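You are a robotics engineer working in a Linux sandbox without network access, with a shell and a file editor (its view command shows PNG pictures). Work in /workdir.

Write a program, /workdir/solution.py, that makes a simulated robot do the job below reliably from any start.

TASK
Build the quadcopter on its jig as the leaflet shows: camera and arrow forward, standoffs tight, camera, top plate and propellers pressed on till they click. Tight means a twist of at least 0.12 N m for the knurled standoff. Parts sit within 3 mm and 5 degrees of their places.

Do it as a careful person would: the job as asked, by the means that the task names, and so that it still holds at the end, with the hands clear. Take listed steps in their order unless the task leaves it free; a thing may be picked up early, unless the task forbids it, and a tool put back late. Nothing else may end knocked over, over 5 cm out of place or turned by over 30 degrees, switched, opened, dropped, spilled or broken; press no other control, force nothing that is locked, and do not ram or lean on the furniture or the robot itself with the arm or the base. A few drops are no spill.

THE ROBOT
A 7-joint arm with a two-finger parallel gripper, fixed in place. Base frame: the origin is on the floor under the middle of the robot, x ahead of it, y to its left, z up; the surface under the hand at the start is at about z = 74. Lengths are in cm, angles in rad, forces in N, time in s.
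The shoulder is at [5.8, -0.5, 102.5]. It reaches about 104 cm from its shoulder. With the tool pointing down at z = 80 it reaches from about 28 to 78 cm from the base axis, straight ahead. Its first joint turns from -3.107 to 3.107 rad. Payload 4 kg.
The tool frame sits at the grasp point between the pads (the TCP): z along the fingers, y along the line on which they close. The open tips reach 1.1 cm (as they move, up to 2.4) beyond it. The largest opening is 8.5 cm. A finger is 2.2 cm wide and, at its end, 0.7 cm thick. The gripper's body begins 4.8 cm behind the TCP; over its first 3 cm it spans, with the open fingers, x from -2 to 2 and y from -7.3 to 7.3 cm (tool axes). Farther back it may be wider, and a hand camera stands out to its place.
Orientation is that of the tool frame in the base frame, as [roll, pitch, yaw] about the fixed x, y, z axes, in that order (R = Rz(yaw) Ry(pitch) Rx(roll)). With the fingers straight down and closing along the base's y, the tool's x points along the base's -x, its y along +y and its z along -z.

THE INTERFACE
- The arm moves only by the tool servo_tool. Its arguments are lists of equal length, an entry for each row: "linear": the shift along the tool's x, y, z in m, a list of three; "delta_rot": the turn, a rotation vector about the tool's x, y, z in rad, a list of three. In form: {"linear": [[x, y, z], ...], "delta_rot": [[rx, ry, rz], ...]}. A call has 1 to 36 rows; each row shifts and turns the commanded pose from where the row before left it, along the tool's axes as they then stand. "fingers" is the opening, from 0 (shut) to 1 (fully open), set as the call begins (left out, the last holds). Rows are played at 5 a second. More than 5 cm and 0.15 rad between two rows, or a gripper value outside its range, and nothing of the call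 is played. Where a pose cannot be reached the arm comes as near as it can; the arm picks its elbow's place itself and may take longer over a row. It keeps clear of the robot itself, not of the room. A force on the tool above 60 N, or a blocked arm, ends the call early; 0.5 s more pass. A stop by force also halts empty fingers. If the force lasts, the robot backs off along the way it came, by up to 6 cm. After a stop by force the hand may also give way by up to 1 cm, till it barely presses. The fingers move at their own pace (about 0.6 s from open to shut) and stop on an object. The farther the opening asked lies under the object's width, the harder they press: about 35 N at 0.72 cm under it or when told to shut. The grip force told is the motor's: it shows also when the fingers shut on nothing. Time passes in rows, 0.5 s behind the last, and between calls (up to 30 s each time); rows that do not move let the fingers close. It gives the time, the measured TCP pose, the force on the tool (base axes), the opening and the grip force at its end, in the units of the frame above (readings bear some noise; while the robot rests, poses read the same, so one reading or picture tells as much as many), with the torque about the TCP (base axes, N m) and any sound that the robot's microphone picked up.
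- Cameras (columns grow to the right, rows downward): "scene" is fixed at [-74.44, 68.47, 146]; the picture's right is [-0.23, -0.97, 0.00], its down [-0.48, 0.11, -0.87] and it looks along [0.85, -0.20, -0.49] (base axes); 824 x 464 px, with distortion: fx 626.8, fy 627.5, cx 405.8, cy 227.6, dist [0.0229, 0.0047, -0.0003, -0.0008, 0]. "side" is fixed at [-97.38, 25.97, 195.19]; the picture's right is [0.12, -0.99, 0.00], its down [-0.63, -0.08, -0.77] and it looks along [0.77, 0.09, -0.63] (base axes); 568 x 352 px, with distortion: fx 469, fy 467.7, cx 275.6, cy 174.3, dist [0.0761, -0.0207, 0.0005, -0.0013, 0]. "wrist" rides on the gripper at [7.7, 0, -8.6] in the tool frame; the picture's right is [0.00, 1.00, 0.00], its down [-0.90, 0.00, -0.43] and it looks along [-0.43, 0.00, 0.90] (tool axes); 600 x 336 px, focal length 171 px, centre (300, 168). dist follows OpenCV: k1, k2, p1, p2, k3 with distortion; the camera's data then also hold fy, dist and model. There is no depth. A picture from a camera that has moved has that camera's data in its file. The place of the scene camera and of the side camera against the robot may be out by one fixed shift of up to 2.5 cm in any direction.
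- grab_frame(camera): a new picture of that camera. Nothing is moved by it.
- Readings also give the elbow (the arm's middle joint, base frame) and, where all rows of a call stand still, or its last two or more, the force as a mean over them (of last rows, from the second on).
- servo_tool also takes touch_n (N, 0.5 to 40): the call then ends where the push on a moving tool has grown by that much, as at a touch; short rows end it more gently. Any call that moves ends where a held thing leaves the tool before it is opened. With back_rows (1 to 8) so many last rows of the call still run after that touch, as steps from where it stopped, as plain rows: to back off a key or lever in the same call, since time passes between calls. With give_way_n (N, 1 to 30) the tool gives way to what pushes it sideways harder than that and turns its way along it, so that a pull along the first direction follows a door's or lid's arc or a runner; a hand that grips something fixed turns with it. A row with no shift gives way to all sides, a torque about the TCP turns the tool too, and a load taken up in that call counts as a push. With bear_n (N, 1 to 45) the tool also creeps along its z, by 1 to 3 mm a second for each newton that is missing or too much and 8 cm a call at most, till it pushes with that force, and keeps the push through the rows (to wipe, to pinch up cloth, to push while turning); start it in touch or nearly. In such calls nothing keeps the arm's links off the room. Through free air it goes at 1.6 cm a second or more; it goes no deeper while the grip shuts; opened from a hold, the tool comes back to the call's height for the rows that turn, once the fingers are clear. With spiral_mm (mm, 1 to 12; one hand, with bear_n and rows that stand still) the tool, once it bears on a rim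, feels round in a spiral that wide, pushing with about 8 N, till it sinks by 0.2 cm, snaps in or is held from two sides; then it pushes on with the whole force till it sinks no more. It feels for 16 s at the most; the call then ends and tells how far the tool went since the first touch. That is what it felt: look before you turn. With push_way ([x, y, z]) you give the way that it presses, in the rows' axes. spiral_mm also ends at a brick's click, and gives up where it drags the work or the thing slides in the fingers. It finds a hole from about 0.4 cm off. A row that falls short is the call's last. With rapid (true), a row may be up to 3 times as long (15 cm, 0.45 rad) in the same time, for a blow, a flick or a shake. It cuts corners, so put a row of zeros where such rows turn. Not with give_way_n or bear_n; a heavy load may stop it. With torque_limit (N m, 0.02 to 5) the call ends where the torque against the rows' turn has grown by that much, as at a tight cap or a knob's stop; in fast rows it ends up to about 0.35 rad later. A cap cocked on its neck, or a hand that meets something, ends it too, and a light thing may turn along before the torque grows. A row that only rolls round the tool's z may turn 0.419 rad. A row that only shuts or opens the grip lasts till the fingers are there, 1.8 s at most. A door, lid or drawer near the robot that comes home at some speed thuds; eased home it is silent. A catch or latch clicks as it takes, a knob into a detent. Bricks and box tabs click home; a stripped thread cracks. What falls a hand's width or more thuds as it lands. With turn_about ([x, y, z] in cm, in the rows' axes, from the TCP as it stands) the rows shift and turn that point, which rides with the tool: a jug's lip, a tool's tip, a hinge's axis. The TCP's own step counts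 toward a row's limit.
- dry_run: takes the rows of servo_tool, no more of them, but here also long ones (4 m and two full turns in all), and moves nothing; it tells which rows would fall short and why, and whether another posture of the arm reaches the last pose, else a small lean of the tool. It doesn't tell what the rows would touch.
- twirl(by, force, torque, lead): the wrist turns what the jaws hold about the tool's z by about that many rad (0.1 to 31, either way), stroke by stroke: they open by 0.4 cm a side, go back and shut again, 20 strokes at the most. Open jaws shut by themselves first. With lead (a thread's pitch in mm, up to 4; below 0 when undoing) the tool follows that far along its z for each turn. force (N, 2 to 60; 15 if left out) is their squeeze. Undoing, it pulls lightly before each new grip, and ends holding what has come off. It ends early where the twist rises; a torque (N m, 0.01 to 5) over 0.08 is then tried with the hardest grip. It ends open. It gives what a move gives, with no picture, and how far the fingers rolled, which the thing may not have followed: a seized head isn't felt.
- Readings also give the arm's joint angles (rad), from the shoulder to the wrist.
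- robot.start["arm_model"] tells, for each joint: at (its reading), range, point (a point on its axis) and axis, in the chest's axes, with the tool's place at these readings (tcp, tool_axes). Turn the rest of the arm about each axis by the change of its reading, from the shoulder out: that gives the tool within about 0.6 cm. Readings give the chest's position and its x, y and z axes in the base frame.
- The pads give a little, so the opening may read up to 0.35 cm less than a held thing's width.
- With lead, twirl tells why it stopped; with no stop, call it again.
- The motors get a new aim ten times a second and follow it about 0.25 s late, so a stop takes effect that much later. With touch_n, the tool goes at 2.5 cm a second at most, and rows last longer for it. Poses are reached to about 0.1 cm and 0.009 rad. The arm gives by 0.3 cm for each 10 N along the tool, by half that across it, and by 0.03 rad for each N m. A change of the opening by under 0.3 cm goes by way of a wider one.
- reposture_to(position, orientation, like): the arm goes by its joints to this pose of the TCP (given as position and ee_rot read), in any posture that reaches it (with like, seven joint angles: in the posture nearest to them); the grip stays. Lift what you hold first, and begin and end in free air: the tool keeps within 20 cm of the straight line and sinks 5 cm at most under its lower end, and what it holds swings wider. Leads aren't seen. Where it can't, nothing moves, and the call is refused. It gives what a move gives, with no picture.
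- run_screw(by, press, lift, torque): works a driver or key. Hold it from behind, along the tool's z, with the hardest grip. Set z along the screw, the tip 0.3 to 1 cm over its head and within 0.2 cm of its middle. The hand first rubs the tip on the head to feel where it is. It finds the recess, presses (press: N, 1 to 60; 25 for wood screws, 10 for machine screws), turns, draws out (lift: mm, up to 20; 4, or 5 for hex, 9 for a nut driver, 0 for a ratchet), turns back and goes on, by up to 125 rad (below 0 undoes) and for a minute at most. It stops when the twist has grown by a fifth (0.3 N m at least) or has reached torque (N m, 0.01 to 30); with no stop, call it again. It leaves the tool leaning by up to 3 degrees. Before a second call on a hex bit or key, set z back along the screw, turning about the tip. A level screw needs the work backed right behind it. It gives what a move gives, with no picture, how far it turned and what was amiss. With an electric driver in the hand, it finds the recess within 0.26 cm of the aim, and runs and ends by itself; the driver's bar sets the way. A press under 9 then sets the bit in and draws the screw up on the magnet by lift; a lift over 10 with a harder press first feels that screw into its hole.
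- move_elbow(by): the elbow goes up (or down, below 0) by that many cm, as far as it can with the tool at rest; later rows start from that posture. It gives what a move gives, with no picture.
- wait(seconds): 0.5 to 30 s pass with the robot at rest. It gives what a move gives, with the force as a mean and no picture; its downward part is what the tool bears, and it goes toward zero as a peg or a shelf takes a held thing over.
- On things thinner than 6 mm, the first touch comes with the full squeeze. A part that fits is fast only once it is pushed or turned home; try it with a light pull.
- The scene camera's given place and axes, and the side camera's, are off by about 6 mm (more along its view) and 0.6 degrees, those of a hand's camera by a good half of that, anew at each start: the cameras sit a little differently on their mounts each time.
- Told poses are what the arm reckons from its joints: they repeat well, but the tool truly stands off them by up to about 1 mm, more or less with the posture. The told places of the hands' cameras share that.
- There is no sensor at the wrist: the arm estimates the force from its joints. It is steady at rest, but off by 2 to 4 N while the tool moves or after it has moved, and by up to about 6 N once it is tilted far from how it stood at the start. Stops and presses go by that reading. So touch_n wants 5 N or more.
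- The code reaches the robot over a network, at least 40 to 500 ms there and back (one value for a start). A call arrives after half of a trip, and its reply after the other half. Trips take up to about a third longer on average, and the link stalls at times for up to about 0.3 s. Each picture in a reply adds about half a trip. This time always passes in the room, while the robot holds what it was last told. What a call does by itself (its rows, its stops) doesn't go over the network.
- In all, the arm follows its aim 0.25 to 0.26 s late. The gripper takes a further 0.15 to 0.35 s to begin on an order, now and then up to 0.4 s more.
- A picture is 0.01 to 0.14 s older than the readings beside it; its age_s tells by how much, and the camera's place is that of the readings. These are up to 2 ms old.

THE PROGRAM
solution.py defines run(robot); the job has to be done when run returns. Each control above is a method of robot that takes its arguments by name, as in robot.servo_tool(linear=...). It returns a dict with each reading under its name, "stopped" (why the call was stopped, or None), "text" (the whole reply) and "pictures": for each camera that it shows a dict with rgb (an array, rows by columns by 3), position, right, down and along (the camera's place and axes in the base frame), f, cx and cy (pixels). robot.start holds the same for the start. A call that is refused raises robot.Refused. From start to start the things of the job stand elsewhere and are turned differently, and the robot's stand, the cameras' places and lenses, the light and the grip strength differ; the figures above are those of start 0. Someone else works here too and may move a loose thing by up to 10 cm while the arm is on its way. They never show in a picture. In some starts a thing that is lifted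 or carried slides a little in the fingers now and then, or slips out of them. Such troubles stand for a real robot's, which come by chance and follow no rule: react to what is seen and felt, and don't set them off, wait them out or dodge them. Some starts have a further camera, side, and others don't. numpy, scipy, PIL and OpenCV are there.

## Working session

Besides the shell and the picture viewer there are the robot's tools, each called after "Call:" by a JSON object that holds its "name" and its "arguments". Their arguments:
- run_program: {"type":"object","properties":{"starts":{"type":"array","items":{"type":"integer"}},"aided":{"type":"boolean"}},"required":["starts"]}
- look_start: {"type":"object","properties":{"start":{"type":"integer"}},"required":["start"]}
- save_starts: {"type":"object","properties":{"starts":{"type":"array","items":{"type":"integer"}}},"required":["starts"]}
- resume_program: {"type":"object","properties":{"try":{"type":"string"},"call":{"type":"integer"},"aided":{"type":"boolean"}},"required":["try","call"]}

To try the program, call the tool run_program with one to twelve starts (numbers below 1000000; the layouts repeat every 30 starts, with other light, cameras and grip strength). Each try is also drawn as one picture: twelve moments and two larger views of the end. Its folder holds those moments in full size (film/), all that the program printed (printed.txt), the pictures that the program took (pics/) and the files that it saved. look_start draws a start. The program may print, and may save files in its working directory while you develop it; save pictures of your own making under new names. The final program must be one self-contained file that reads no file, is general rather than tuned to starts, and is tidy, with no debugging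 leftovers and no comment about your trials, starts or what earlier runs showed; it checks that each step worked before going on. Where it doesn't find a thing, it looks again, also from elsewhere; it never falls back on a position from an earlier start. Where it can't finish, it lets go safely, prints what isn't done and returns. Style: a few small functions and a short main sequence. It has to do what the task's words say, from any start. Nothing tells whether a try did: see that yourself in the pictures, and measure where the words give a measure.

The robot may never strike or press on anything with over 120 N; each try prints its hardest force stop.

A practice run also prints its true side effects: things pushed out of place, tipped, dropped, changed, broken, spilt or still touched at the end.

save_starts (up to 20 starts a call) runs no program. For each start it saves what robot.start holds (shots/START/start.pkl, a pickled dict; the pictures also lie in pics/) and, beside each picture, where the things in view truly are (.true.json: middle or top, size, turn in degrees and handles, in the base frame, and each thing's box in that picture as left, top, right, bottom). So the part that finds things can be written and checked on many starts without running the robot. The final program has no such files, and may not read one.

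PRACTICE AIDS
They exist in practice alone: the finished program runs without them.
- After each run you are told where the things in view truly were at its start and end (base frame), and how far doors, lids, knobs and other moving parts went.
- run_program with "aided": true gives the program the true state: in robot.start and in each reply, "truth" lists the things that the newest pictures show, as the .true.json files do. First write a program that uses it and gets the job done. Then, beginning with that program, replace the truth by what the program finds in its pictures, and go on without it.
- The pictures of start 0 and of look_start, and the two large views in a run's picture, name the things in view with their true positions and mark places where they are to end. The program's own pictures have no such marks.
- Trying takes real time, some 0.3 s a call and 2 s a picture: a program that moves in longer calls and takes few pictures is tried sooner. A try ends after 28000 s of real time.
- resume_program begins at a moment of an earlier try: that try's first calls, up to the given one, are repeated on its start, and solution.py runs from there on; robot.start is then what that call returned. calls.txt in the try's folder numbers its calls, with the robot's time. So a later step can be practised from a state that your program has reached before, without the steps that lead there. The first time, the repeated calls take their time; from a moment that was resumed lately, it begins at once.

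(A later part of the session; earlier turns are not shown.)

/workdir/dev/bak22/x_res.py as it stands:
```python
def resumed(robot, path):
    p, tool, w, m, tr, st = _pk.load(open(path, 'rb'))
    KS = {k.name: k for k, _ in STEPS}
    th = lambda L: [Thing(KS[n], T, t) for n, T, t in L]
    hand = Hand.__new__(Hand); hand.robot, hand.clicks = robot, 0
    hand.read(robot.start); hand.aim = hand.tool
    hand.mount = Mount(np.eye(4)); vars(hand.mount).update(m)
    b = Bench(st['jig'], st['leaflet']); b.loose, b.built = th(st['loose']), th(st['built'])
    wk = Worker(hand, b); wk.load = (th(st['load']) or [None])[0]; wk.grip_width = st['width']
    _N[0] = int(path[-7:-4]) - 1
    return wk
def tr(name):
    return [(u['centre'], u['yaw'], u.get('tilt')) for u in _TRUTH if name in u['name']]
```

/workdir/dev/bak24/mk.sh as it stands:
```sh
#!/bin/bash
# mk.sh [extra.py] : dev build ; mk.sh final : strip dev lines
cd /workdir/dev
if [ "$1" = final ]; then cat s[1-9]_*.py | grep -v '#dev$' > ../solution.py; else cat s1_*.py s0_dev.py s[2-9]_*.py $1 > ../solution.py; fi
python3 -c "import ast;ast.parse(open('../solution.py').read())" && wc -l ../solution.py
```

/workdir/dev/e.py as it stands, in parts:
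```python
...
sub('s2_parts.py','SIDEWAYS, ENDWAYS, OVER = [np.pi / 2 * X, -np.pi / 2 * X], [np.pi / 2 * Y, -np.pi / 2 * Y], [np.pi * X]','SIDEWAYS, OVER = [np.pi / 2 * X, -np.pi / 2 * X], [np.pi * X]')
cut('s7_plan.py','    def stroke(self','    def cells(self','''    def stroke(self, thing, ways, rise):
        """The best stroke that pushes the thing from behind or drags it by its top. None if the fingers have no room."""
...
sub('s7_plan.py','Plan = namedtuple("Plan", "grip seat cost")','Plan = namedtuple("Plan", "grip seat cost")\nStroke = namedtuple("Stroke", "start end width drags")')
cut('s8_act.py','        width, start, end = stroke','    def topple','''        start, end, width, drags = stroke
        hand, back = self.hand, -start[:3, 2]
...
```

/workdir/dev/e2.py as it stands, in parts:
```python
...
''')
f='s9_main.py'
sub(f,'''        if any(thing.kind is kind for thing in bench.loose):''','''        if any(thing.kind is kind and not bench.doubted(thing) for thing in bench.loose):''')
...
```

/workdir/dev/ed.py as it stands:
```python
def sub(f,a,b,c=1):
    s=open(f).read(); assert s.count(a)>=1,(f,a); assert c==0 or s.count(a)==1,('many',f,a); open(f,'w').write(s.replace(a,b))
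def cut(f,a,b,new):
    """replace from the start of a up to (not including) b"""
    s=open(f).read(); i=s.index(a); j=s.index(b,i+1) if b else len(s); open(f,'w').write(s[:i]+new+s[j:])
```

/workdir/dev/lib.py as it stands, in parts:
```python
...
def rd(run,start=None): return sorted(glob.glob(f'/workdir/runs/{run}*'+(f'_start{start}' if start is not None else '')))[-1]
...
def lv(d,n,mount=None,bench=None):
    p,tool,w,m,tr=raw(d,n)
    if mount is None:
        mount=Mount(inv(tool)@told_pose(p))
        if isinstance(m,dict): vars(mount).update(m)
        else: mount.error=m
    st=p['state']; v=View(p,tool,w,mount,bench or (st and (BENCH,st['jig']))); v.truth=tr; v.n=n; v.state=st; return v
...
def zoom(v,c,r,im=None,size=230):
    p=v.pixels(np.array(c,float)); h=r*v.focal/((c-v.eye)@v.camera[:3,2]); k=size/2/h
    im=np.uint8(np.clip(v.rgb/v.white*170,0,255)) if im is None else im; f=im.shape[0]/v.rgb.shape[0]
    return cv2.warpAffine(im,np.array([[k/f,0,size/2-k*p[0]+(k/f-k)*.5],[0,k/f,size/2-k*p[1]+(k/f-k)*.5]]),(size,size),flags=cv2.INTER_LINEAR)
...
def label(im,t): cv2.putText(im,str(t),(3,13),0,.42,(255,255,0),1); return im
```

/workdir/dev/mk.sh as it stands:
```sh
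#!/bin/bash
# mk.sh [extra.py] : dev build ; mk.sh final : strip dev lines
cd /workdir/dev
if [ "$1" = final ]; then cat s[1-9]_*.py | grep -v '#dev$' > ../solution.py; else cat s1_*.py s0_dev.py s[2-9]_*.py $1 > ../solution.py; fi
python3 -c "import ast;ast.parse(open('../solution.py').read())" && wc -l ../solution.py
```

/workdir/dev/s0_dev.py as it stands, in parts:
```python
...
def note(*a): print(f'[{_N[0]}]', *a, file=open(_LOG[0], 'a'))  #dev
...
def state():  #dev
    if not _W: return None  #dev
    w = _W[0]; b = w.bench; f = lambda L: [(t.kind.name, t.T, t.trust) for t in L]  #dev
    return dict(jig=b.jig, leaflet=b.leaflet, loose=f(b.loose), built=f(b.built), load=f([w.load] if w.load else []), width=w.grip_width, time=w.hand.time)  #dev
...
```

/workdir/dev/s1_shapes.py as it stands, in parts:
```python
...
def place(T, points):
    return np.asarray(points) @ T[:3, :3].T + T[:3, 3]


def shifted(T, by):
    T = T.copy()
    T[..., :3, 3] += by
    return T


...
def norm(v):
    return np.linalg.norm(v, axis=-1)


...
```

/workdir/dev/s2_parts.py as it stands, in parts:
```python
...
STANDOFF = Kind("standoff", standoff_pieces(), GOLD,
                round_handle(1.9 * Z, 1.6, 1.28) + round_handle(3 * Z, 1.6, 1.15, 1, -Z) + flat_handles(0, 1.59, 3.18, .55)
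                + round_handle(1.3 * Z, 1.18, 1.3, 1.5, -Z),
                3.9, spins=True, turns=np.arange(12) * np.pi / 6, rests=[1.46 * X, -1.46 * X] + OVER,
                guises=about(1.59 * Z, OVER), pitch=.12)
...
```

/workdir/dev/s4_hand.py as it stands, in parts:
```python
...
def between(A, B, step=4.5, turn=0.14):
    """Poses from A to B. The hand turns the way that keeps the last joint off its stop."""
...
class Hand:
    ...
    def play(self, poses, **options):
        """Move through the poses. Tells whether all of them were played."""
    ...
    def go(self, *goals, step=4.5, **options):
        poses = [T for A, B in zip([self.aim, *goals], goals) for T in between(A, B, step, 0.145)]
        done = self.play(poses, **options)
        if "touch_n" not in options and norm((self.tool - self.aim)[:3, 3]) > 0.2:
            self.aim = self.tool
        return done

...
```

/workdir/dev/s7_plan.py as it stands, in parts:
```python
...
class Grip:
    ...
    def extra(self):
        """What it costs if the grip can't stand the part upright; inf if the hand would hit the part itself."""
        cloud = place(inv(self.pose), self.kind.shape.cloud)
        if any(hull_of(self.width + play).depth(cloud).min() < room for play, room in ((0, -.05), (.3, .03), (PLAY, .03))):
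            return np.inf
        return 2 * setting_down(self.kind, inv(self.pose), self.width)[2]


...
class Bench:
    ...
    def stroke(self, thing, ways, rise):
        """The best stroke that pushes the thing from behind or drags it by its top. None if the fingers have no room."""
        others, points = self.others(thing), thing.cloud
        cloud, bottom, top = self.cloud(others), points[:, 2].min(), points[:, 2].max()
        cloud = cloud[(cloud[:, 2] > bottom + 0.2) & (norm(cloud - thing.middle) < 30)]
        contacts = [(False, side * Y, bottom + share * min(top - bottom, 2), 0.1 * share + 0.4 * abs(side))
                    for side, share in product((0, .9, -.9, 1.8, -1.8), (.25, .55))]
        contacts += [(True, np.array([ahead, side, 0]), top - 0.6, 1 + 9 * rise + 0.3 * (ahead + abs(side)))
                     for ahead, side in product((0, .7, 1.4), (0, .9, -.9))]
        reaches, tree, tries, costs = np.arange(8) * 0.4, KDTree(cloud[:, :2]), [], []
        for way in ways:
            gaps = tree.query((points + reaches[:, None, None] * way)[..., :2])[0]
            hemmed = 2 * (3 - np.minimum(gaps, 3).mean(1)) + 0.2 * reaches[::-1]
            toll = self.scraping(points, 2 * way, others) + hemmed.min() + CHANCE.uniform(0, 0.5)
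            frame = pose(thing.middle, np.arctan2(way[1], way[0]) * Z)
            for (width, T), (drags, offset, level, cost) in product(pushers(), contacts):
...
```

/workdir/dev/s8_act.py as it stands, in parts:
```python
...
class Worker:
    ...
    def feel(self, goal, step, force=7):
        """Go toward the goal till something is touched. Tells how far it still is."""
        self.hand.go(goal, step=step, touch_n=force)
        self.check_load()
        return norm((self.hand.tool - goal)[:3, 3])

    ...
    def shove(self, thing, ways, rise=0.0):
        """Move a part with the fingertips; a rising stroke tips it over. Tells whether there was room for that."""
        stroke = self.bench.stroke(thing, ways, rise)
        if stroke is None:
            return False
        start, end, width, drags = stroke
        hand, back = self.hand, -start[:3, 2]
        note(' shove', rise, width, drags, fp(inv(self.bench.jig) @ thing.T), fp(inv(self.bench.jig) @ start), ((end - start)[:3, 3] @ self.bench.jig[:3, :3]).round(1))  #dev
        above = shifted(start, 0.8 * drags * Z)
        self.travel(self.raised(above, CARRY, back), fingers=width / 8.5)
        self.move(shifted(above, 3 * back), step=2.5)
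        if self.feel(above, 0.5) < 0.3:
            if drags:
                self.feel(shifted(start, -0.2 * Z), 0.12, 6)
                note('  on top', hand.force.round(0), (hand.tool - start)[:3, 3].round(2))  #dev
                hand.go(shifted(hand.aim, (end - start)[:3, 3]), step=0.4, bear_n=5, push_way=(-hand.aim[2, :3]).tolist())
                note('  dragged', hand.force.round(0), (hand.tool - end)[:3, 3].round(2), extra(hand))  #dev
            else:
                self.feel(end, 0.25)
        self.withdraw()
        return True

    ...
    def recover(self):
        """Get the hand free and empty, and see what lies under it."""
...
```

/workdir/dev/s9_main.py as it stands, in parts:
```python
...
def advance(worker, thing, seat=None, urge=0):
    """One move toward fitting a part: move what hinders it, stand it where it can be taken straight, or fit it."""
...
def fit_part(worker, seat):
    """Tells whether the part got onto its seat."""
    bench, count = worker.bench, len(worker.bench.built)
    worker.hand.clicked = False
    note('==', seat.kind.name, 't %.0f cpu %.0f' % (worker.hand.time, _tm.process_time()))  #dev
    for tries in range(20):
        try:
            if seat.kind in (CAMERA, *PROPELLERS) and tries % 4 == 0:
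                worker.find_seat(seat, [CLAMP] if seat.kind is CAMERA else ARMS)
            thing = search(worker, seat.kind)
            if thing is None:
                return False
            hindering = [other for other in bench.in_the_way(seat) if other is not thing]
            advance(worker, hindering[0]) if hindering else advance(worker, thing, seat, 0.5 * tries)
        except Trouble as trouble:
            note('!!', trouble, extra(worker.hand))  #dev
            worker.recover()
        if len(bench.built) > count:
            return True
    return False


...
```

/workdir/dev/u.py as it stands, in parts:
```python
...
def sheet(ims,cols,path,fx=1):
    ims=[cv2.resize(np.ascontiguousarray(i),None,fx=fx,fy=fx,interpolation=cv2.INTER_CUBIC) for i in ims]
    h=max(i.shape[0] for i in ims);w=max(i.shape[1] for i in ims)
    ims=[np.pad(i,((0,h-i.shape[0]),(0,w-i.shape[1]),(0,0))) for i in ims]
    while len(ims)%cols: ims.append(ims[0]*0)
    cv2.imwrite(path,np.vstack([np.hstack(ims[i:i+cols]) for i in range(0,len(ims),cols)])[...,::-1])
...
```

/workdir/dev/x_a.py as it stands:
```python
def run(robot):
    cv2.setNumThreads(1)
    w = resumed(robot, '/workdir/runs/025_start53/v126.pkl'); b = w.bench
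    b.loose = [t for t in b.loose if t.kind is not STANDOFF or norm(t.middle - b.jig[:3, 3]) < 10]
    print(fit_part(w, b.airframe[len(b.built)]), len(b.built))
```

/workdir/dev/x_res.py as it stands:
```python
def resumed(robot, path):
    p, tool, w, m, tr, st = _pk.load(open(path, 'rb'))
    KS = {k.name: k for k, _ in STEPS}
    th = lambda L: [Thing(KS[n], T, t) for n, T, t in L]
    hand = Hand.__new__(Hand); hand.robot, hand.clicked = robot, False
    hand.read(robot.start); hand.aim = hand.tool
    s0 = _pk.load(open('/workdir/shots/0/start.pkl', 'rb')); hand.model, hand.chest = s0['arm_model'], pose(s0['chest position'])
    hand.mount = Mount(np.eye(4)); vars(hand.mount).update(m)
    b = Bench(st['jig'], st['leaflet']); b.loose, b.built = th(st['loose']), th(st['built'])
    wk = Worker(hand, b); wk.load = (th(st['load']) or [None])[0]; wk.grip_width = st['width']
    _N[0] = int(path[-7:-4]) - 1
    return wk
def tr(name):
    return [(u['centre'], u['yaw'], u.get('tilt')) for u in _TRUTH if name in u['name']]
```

```bash
cd /workdir/dev && sed -i 's/v126.pkl/v127.pkl/' x_a.py && ./mk.sh "x_res.py x_a.py"
```

```text
2138 ../solution.py
```

Call:
{"name": "resume_program", "arguments": {"try": "025_start53", "call": 437, "aided": true}}

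```text
start 53: the program ran to its end; ended at 1513 s after 225 calls; force stops 0; side effects: none; picture: runs/034_start53/film.png
truly, at the start (base frame, cm): studded bottom plate middle [57.8, 8.4, 76.7], turned -126.0 degrees; red motor arm middle [28.5, 48.3, 76.8], turned -91.0 degrees; blue motor arm middle [34.3, 65.4, 77.1], turned 138.0 degrees; red motor arm middle [30.7, 60.1, 77.1], turned 135.0 degrees; blue motor arm middle [43.8, 64.9, 76.9], turned -37.0 degrees; clamp plate middle [86.6, 26.6, 75.4], turned -7.0 degrees; blue speed controller board middle [58.1, 25.0, 75.6], turned -45.0 degrees; green flight controller board middle [67.9, 25.7, 74.4], turned -64.0 degrees; knurled standoff middle [34.5, 82.5, 75.6], turned -101.0 degrees; knurled standoff middle [14.2, 50.8, 75.6], turned -14.0 degrees; knurled standoff middle [57.1, 50.2, 76.2], turned -147.0 degrees; knurled standoff middle [50.7, 47.9, 76.2], turned 72.0 degrees; orange nose camera middle [72.2, 13.0, 75.1], turned -6.0 degrees; antenna top plate middle [71.0, 1.1, 74.9], turned -18.0 degrees; red propeller middle [43.0, 40.1, 75.4], turned 120.0 degrees; blue propeller middle [53.3, 36.8, 75.4], turned 52.0 degrees
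truly, at the end (base frame, cm): studded bottom plate middle [50.8, 43.7, 79.0], turned -135.0 degrees; red motor arm middle [59.3, 43.8, 78.4], turned 2.0 degrees; blue motor arm middle [50.7, 52.1, 78.4], turned 90.0 degrees; red motor arm middle [42.3, 43.5, 78.4], turned -179.0 degrees; blue motor arm middle [50.9, 35.2, 78.4], turned -88.0 degrees; clamp plate middle [49.9, 42.7, 78.4], turned -45.0 degrees; blue speed controller board middle [58.1, 25.0, 75.6], turned -45.0 degrees; green flight controller board middle [67.9, 25.7, 74.4], turned -64.0 degrees; knurled standoff middle [34.5, 82.5, 75.6], turned -101.0 degrees; knurled standoff middle [46.6, 42.9, 75.3], turned 25.0 degrees; knurled standoff middle [50.8, 39.2, 79.1], turned -43.0 degrees; knurled standoff middle [55.3, 43.7, 79.1], turned -138.0 degrees; orange nose camera middle [72.2, 13.0, 75.1], turned -6.0 degrees; antenna top plate middle [71.0, 1.1, 74.9], turned -18.0 degrees; red propeller middle [40.8, 55.1, 74.8], turned -118.0 degrees; blue propeller middle [11.2, 59.5, 74.8], turned 146.0 degrees
True 8
```

```bash
cd /workdir/runs; d=$(ls -d 03*_start53 | tail -1); cut -c1-190 $d/log.txt | head -70
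```

```text
[126] == standoff t 790 cpu 1
[129]  fit standoff (2.0 -4.2 1.01 y-50 t87) sup 0.79 T(1 1 3 t90)
[129]  shove 0.0 0 False (2.0 -4.2 1.01 y-50 t87) (-1.5 -7.5 3.09 y135 t180) [1.4 1.4 0. ]
[132]  fit standoff (2.9 -2.8 1.06 y-45 t84) sup 0.68 T(0 1 1 t90)
[132]  shove 0.0 0 True (2.9 -2.8 1.06 y-45 t84) (1.3 -5.2 4.19 y-112 t180) [-1.1 -2.6 -0. ]
[132]   on top [2. 0. 1.] [0.02 0.02 0.32]
[132]   dragged [-1. -1.  0.] [ 0.09  0.06 -0.17] 
[135]  fit standoff (4.9 -0.6 4.02 y-137 t151) sup 0.44 T(37 -8 25 t0)
[135] !! no way to take the part 
[138] look round [10. -3.  1.] [('red pr', 0.71), ('red pr', 0.73), ('stando', 0.59), ('stando', 0.23)]
[141]  fit standoff (4.8 0.9 4.38 y60 t141) sup 0.44 T(37 -0 20 t0)
[141]  plan aside at -0.3 2.4 1.6 w 3.2 lean 90 cost 6.95
[142]  hover col 0.09 sup 0.13 n 43
[142] !! the part has moved 
[145] look round [11. -7.  1.] [('red pr', 0.68), ('red pr', 0.59), ('stando', 0.55)]
[148]  fit standoff (2.9 -2.9 0.95 y-46 t84) sup 0.65 T(0 1 2 t90)
[148]  shove 0.0 0 False (2.9 -2.9 0.95 y-46 t84) (-1.0 -5.8 3.14 y-90 t180) [2.8 0.  0. ]
[151]  fit standoff (2.8 -4.0 3.28 y-159 t165) sup 0.52 T(5 -12 -4 t90)
[151] !! no way to take the part 
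[154] look round [ 7. -4.  1.] [('red pr', 0.73), ('red pr', 0.63), ('stando', 0.55), ('stando', 0.27)]
[157]  fit standoff (3.6 -1.5 0.88 y-27 t84) sup 0.87 T(-0 1 3 t90)
[157]  shove 0.0 0 False (3.6 -1.5 0.88 y-27 t84) (1.4 -6.5 3.31 y-112 t157) [0.3 0.7 0. ]
[160]  fit standoff (3.7 -1.1 1.10 y-23 t84) sup 0.85 T(-1 1 1 t87)
[160]  shove 0.0 8.5 False (3.7 -1.1 1.10 y-23 t84) (3.1 -2.3 5.22 y158 t134) [0.3 0.7 0. ]
[163]  fit standoff (3.6 -1.6 1.00 y135 t75) sup 0.58 T(-3 22 -0 t90)
[163]  shove 0.0 8.5 False (3.6 -1.6 1.00 y135 t75) (4.5 -0.3 5.66 y-135 t123) [-0.9  0.8  0. ]
[166]  fit standoff (3.3 -2.6 0.58 y159 t78) sup 0.59 T(-5 11 5 t90)
[166] !! no way to take the part 
[169] look round [ 7. -5.  1.] [('red pr', 0.6), ('red pr', 0.53), ('stando', 0.46)]
[172] look round [ 7. -5.  1.] [('red pr', 0.58), ('red pr', 0.59)]
[175] look round [ 7. -5.  1.] [('red pr', 0.57), ('red pr', 0.51)]
[176]  joints [ 1.43  0.72 -0.83  1.36  0.52  1.29  1.17]
[177]  joints [ 1.18  0.7  -0.76  1.36  0.49  1.27  1.19]
[178]  joints [ 0.93  0.68 -0.71  1.36  0.44  1.25  1.24]
[190] leaflet (-18.2 2.8 0.00 y2 t0) missing [] weak [('standoff', np.float64(0.22))]
[193]  fit standoff (17.9 32.5 0.78 y173 t89) sup 0.86 T(1 -1 -0 t90)
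[193]  plan aside at 0.0 1.8 3.5 w 1.6 lean 60 cost 1.21
[194]  hover col 0.72 sup 0.89 n 61
[194]  fit standoff (17.9 32.5 0.79 y173 t90) sup 0.87 T(1 -1 -0 t90)
[194]  shut 1.48 of 1.60 [-1.  2.  4.]
[195]  held [0.2 -0.0 0.2 -0.0 0.0 -0.2] sup 0.85 w 1.48 T(1 -1 0 t90)
[196]  joints [ 1.25  1.3   1.12  1.69  0.01  0.53 -1.63]
[196]  held [0.1 -0.0 0.1 0.0 0.1 0.1] sup 0.82 w 1.48 T(0 1 1 t0)
[196]  aside (17.0 35.0 0.03 y173 t0) [0.3 0.4 0.0 0.2 -0.1 0.3] [-1. -1.  2.]
[196]  straight [ 0.91  0.25 -0.02  1.55  0.    1.34 -0.  ]
[199]  fit standoff (16.8 35.0 0.03 y34 t0) sup 0.93 T(0 -1 1 t0)
[199]  plan direct at -0.0 -0.0 4.3 w 1.6 lean 0 cost 0.00
[200]  hover col 0.73 sup 0.83 n 67
[200]  fit standoff (16.8 35.0 0.03 y35 t0) sup 0.88 T(0 -1 1 t0)
[200]  shut 1.56 of 1.60 [ 1. -0.  1.]
[201]  held [-0.1 0.0 -0.0 0.2 -0.2 -0.0] sup 0.84 w 1.56 T(1 -0 1 t0)
[202]  held [0.1 -0.1 0.0 -0.0 0.3 -0.0] sup 0.74 w 1.56 T(1 0 1 t1)
[202]  down [-0.5 0.1 5.4 -0.2 0.2 0.2] [1. 1. 2.] stopped in row 18: TOUCH
[202]  twirl [-1.0 -1.0 5.0 0 fingers rolled: 14.312 / strokes: 6
[202]  twirl [-0.0 -0.5 3.7 0 fingers rolled: 15.708 / strokes: 6
[202]  twirl [0.1 -1.4 3.5 -0 fingers rolled: 8.098 / strokes: 5 / stopped: the twist at the wrist rose to the torque asked for
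[203]  end [-0.7 -0.1 -0.3 -0.3 -1.0 0.2] sup 0.75 rival 0.46 col 0.69 T(1 0 1 t0)
```

```bash
cd /workdir/dev && cat > t.py <<'EOF'
from lib import *
d=rd('034',53); L=[]
for n in (127,128,129,130,131,132):
    v=lv(d,n); J=v.state['jig']; L.append(label(np.ascontiguousarray(zoom(v,place(J,(2.5,-4,1.5)),8,size=380)),n))
sheet(L,3,'/tmp/a.png',1)
EOF
OMP_NUM_THREADS=1 python3 t.py
```

```text
(no output)
```

View /tmp/a.png

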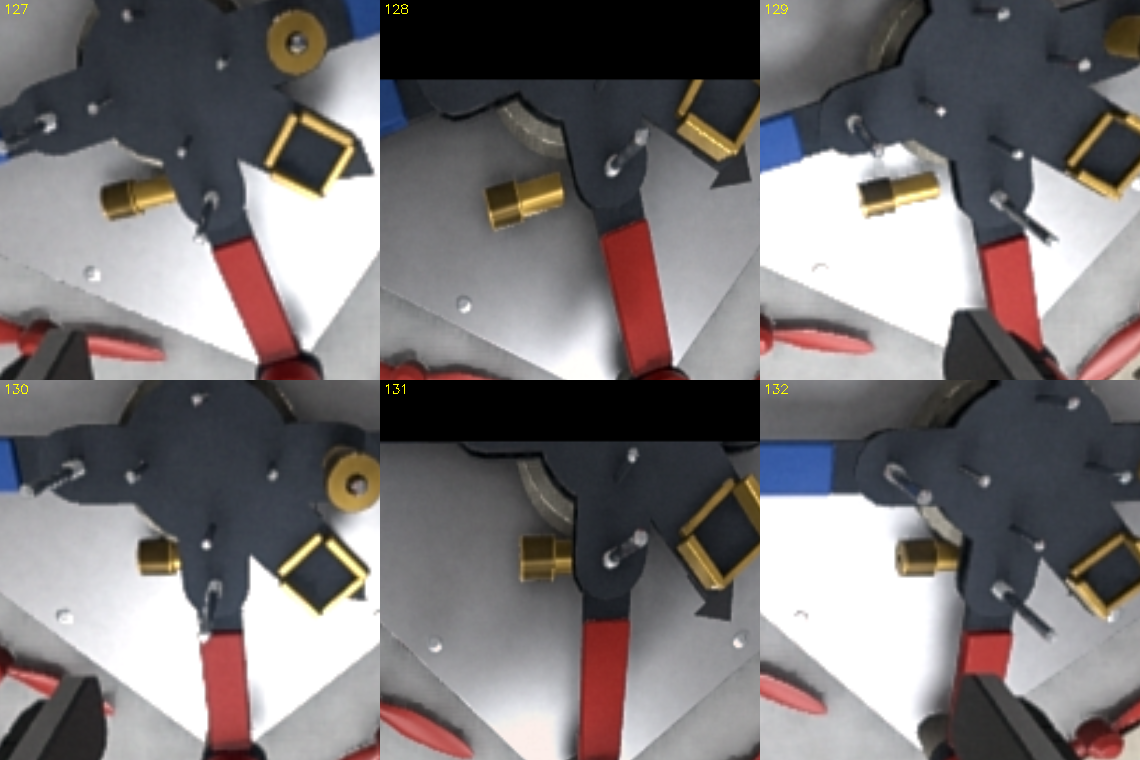

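```bash
cd /workdir/dev && python3 - <<'EOF'
from ed import *
sub('s8_act.py','''                self.feel(shifted(start, -0.2 * Z), 0.12, 6)
                note('  on top', hand.force.round(0), (hand.tool - start)[:3, 3].round(2))  #dev
                hand.go(shifted(hand.aim, (end - start)[:3, 3]), step=0.4, bear_n=5, push_way=(-hand.aim[2, :3]).tolist())
''','''                path = between(above, shifted(above, (end - start)[:3, 3]), 0.25)
                hand.play([above] * 14 + path, bear_n=6, push_way=(-above[2, :3]).tolist())
''')
sub('s7_plan.py','top - 0.6, 1 + 9 * rise','top - 0.6, 0.2 + 9 * rise')
EOF
grep -n "def shove" -A24 s8_act.py | tail -14
cat > x_a.py <<'EOF'
def run(robot):
    cv2.setNumThreads(1)
    w = resumed(robot, '/workdir/runs/025_start53/v127.pkl'); b = w.bench
    b.loose = [t for t in b.loose if t.kind is not STANDOFF or norm(t.middle - b.jig[:3, 3]) < 10]
    for _ in range(4):
        try:
            thing = min((t for t in b.loose if t.kind is STANDOFF), key=lambda t: norm(t.middle - b.jig[:3, 3]))
            if norm(thing.middle - b.jig[:3, 3]) > 15: break
            advance(w, thing, b.airframe[len(b.built)])
        except Trouble as t:
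            note('!!', t); w.recover()
EOF
./mk.sh "x_res.py x_a.py"
```

```text
288-        if self.feel(above, 0.5) < 0.3:
289-            if drags:
290-                path = between(above, shifted(above, (end - start)[:3, 3]), 0.25)
291-                hand.play([above] * 14 + path, bear_n=6, push_way=(-above[2, :3]).tolist())
292-                note('  dragged', hand.force.round(0), (hand.tool - end)[:3, 3].round(2), extra(hand))  #dev
293-            else:
294-                self.feel(end, 0.25)
295-        self.withdraw()
296-        return True
297-
298-    def topple(self, thing):
299-        """Push over a propeller that stands on its nose."""
300-        across = unit(np.cross(thing.T[:3, 0], Z))
301-        return self.shove(thing, [way for way in (across, -across) if way @ thing.T[:3, 2] < 0.2], 0.65)
2143 ../solution.py
```

Call:
{"name": "resume_program", "arguments": {"try": "025_start53", "call": 437, "aided": true}}

```text
start 53: the program ran to its end; ended at 888 s after 50 calls; force stops 0; side effects: none; picture: runs/035_start53/film.png
truly, at the start (base frame, cm): studded bottom plate middle [57.8, 8.4, 76.7], turned -126.0 degrees; red motor arm middle [28.5, 48.3, 76.8], turned -91.0 degrees; blue motor arm middle [34.3, 65.4, 77.1], turned 138.0 degrees; red motor arm middle [30.7, 60.1, 77.1], turned 135.0 degrees; blue motor arm middle [43.8, 64.9, 76.9], turned -37.0 degrees; clamp plate middle [86.6, 26.6, 75.4], turned -7.0 degrees; blue speed controller board middle [58.1, 25.0, 75.6], turned -45.0 degrees; green flight controller board middle [67.9, 25.7, 74.4], turned -64.0 degrees; knurled standoff middle [34.5, 82.5, 75.6], turned -101.0 degrees; knurled standoff middle [14.2, 50.8, 75.6], turned -14.0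 degrees; knurled standoff middle [57.1, 50.2, 76.2], turned -147.0 degrees; knurled standoff middle [50.7, 47.9, 76.2], turned 72.0 degrees; orange nose camera middle [72.2, 13.0, 75.1], turned -6.0 degrees; antenna top plate middle [71.0, 1.1, 74.9], turned -18.0 degrees; red propeller middle [43.0, 40.1, 75.4], turned 120.0 degrees; blue propeller middle [53.3, 36.8, 75.4], turned 52.0 degrees
truly, at the end (base frame, cm): studded bottom plate middle [50.8, 43.7, 79.0], turned -135.0 degrees; red motor arm middle [59.3, 43.8, 78.4], turned 1.0 degrees; blue motor arm middle [50.8, 52.2, 78.4], turned 89.0 degrees; red motor arm middle [42.3, 43.5, 78.4], turned -178.0 degrees; blue motor arm middle [51.0, 35.2, 78.4], turned -89.0 degrees; clamp plate middle [49.9, 42.8, 78.4], turned -45.0 degrees; blue speed controller board middle [58.1, 25.0, 75.6], turned -45.0 degrees; green flight controller board middle [67.9, 25.7, 74.4], turned -64.0 degrees; knurled standoff middle [34.5, 82.5, 75.6], turned -101.0 degrees; knurled standoff middle [62.0, 31.0, 74.7], turned -139.0 degrees; knurled standoff middle [50.8, 39.2, 79.1], turned -43.0 degrees; knurled standoff middle [62.1, 6.7, 74.7], turned -142.0 degrees; orange nose camera middle [72.2, 13.0, 75.1], turned -6.0 degrees; antenna top plate middle [71.0, 1.1, 74.9], turned -18.0 degrees; red propeller middle [40.8, 55.1, 74.8], turned -118.0 degrees; blue propeller middle [11.2, 59.5, 74.8], turned 146.0 degrees
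```

```bash
cd /workdir/runs; d=$(ls -d 03*_start53 | tail -1); cut -c1-190 $d/log.txt | head -70
```

```text
[129]  fit standoff (2.0 -4.2 1.17 y-50 t90) sup 0.83 T(2 1 2 t90)
[129]  shove 0.0 0 True (2.0 -4.2 1.17 y-50 t90) (0.8 -5.3 3.96 y-112 t180) [-1.1 -2.6 -0. ]
[129]   dragged [-1. -0.  7.] [0.14 0.03 0.73] 
[132]  fit standoff (2.5 -4.1 1.05 y-55 t89) sup 0.76 T(-0 0 3 t90)
[132]  shove 0.0 0 True (2.5 -4.1 1.05 y-55 t89) (0.8 -5.9 3.92 y-112 t180) [ 2.6 -1.1 -0. ]
[132]   dragged [ 0. -1.  1.] [ 0.11  0.01 -0.26] 
[135]  fit standoff (2.9 -4.7 1.12 y-49 t84) sup 0.86 T(-0 -0 1 t90)
[135]  plan aside at 0.0 2.1 3.0 w 1.6 lean 90 cost 4.21
[136]  hover col 0.84 sup 0.73 n 76
[136]  fit standoff (3.0 -4.7 1.23 y-49 t88) sup 0.87 T(-0 -0 1 t90)
[136]  shut 1.48 of 1.60 [-0.  0.  0.]
[136]  way out [[0.0, 0.0, 0.3], [-1.3, 3.2, 0.0]]
[137]  held [-0.4 -0.2 -0.4 -0.0 -1.6 0.6] sup 0.85 w 1.48 T(-0 0 1 t91)
[138]  held [-0.0 -0.1 -0.0 -0.0 -0.4 0.2] sup 0.80 w 1.48 T(1 -1 1 t85)
[138]  aside (1.1 18.6 0.59 y-4 t84) [0.1 -0.4 -0.4 0.1 -0.2 -0.2] [1. 0. 1.]
```

```bash
cd /workdir/dev && python3 - <<'EOF'
from ed import *
sub('s7_plan.py','top - 0.6, 0.2 + 9 * rise','top - 0.6, 0.4 + 9 * rise')
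sub('s9_main.py','''            note('!!', trouble, extra(worker.hand))  #dev
''','''            note('!!', trouble, extra(worker.hand))  #dev
            print(f"{seat.kind.name}: {trouble}")
''')
EOF
mkdir -p bak36 && cp s[0-9]_*.py bak36/ && ./mk.sh && (OMP_NUM_THREADS=1 timeout 400 python3 -u tfake.py 0 | tail -5 | cut -c1-200)
```

```text
2119 ../solution.py
Traceback (most recent call last):
  File "/workdir/dev/tfake.py", line 38, in <module>
    n=len(log); ok=fit_part(w,seat)
                   ~~~~~~~~^^^^^^^^
  File "s9_main.py", line 73, in fit_part
    advance(worker, hindering[0]) if hindering else advance(worker, thing, seat, 0.5 * tries)
    ~~~~~~~^^^^^^^^^^^^^^^^^^^^^^
  File "s9_main.py", line 33, in advance
    thing = worker.examine(thing)
  File "s8_act.py", line 139, in examine
    bench, views = self.bench, self.views_of(thing.middle)
                               ~~~~~~~~~~~~~^^^^^^^^^^^^^^
  File "s8_act.py", line 125, in views_of
    views.append(self.look())
                 ~~~~~~~~~^^
  File "s8_act.py", line 100, in look
    return self.hand.look((BENCH, self.bench.jig))
           ~~~~~~~~~~~~~~^^^^^^^^^^^^^^^^^^^^^^^^^
  File "s4_hand.py", line 89, in look
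    self.listen(reply["text"])
                ~~~~~^^^^^^^^
KeyError: 'text'
```

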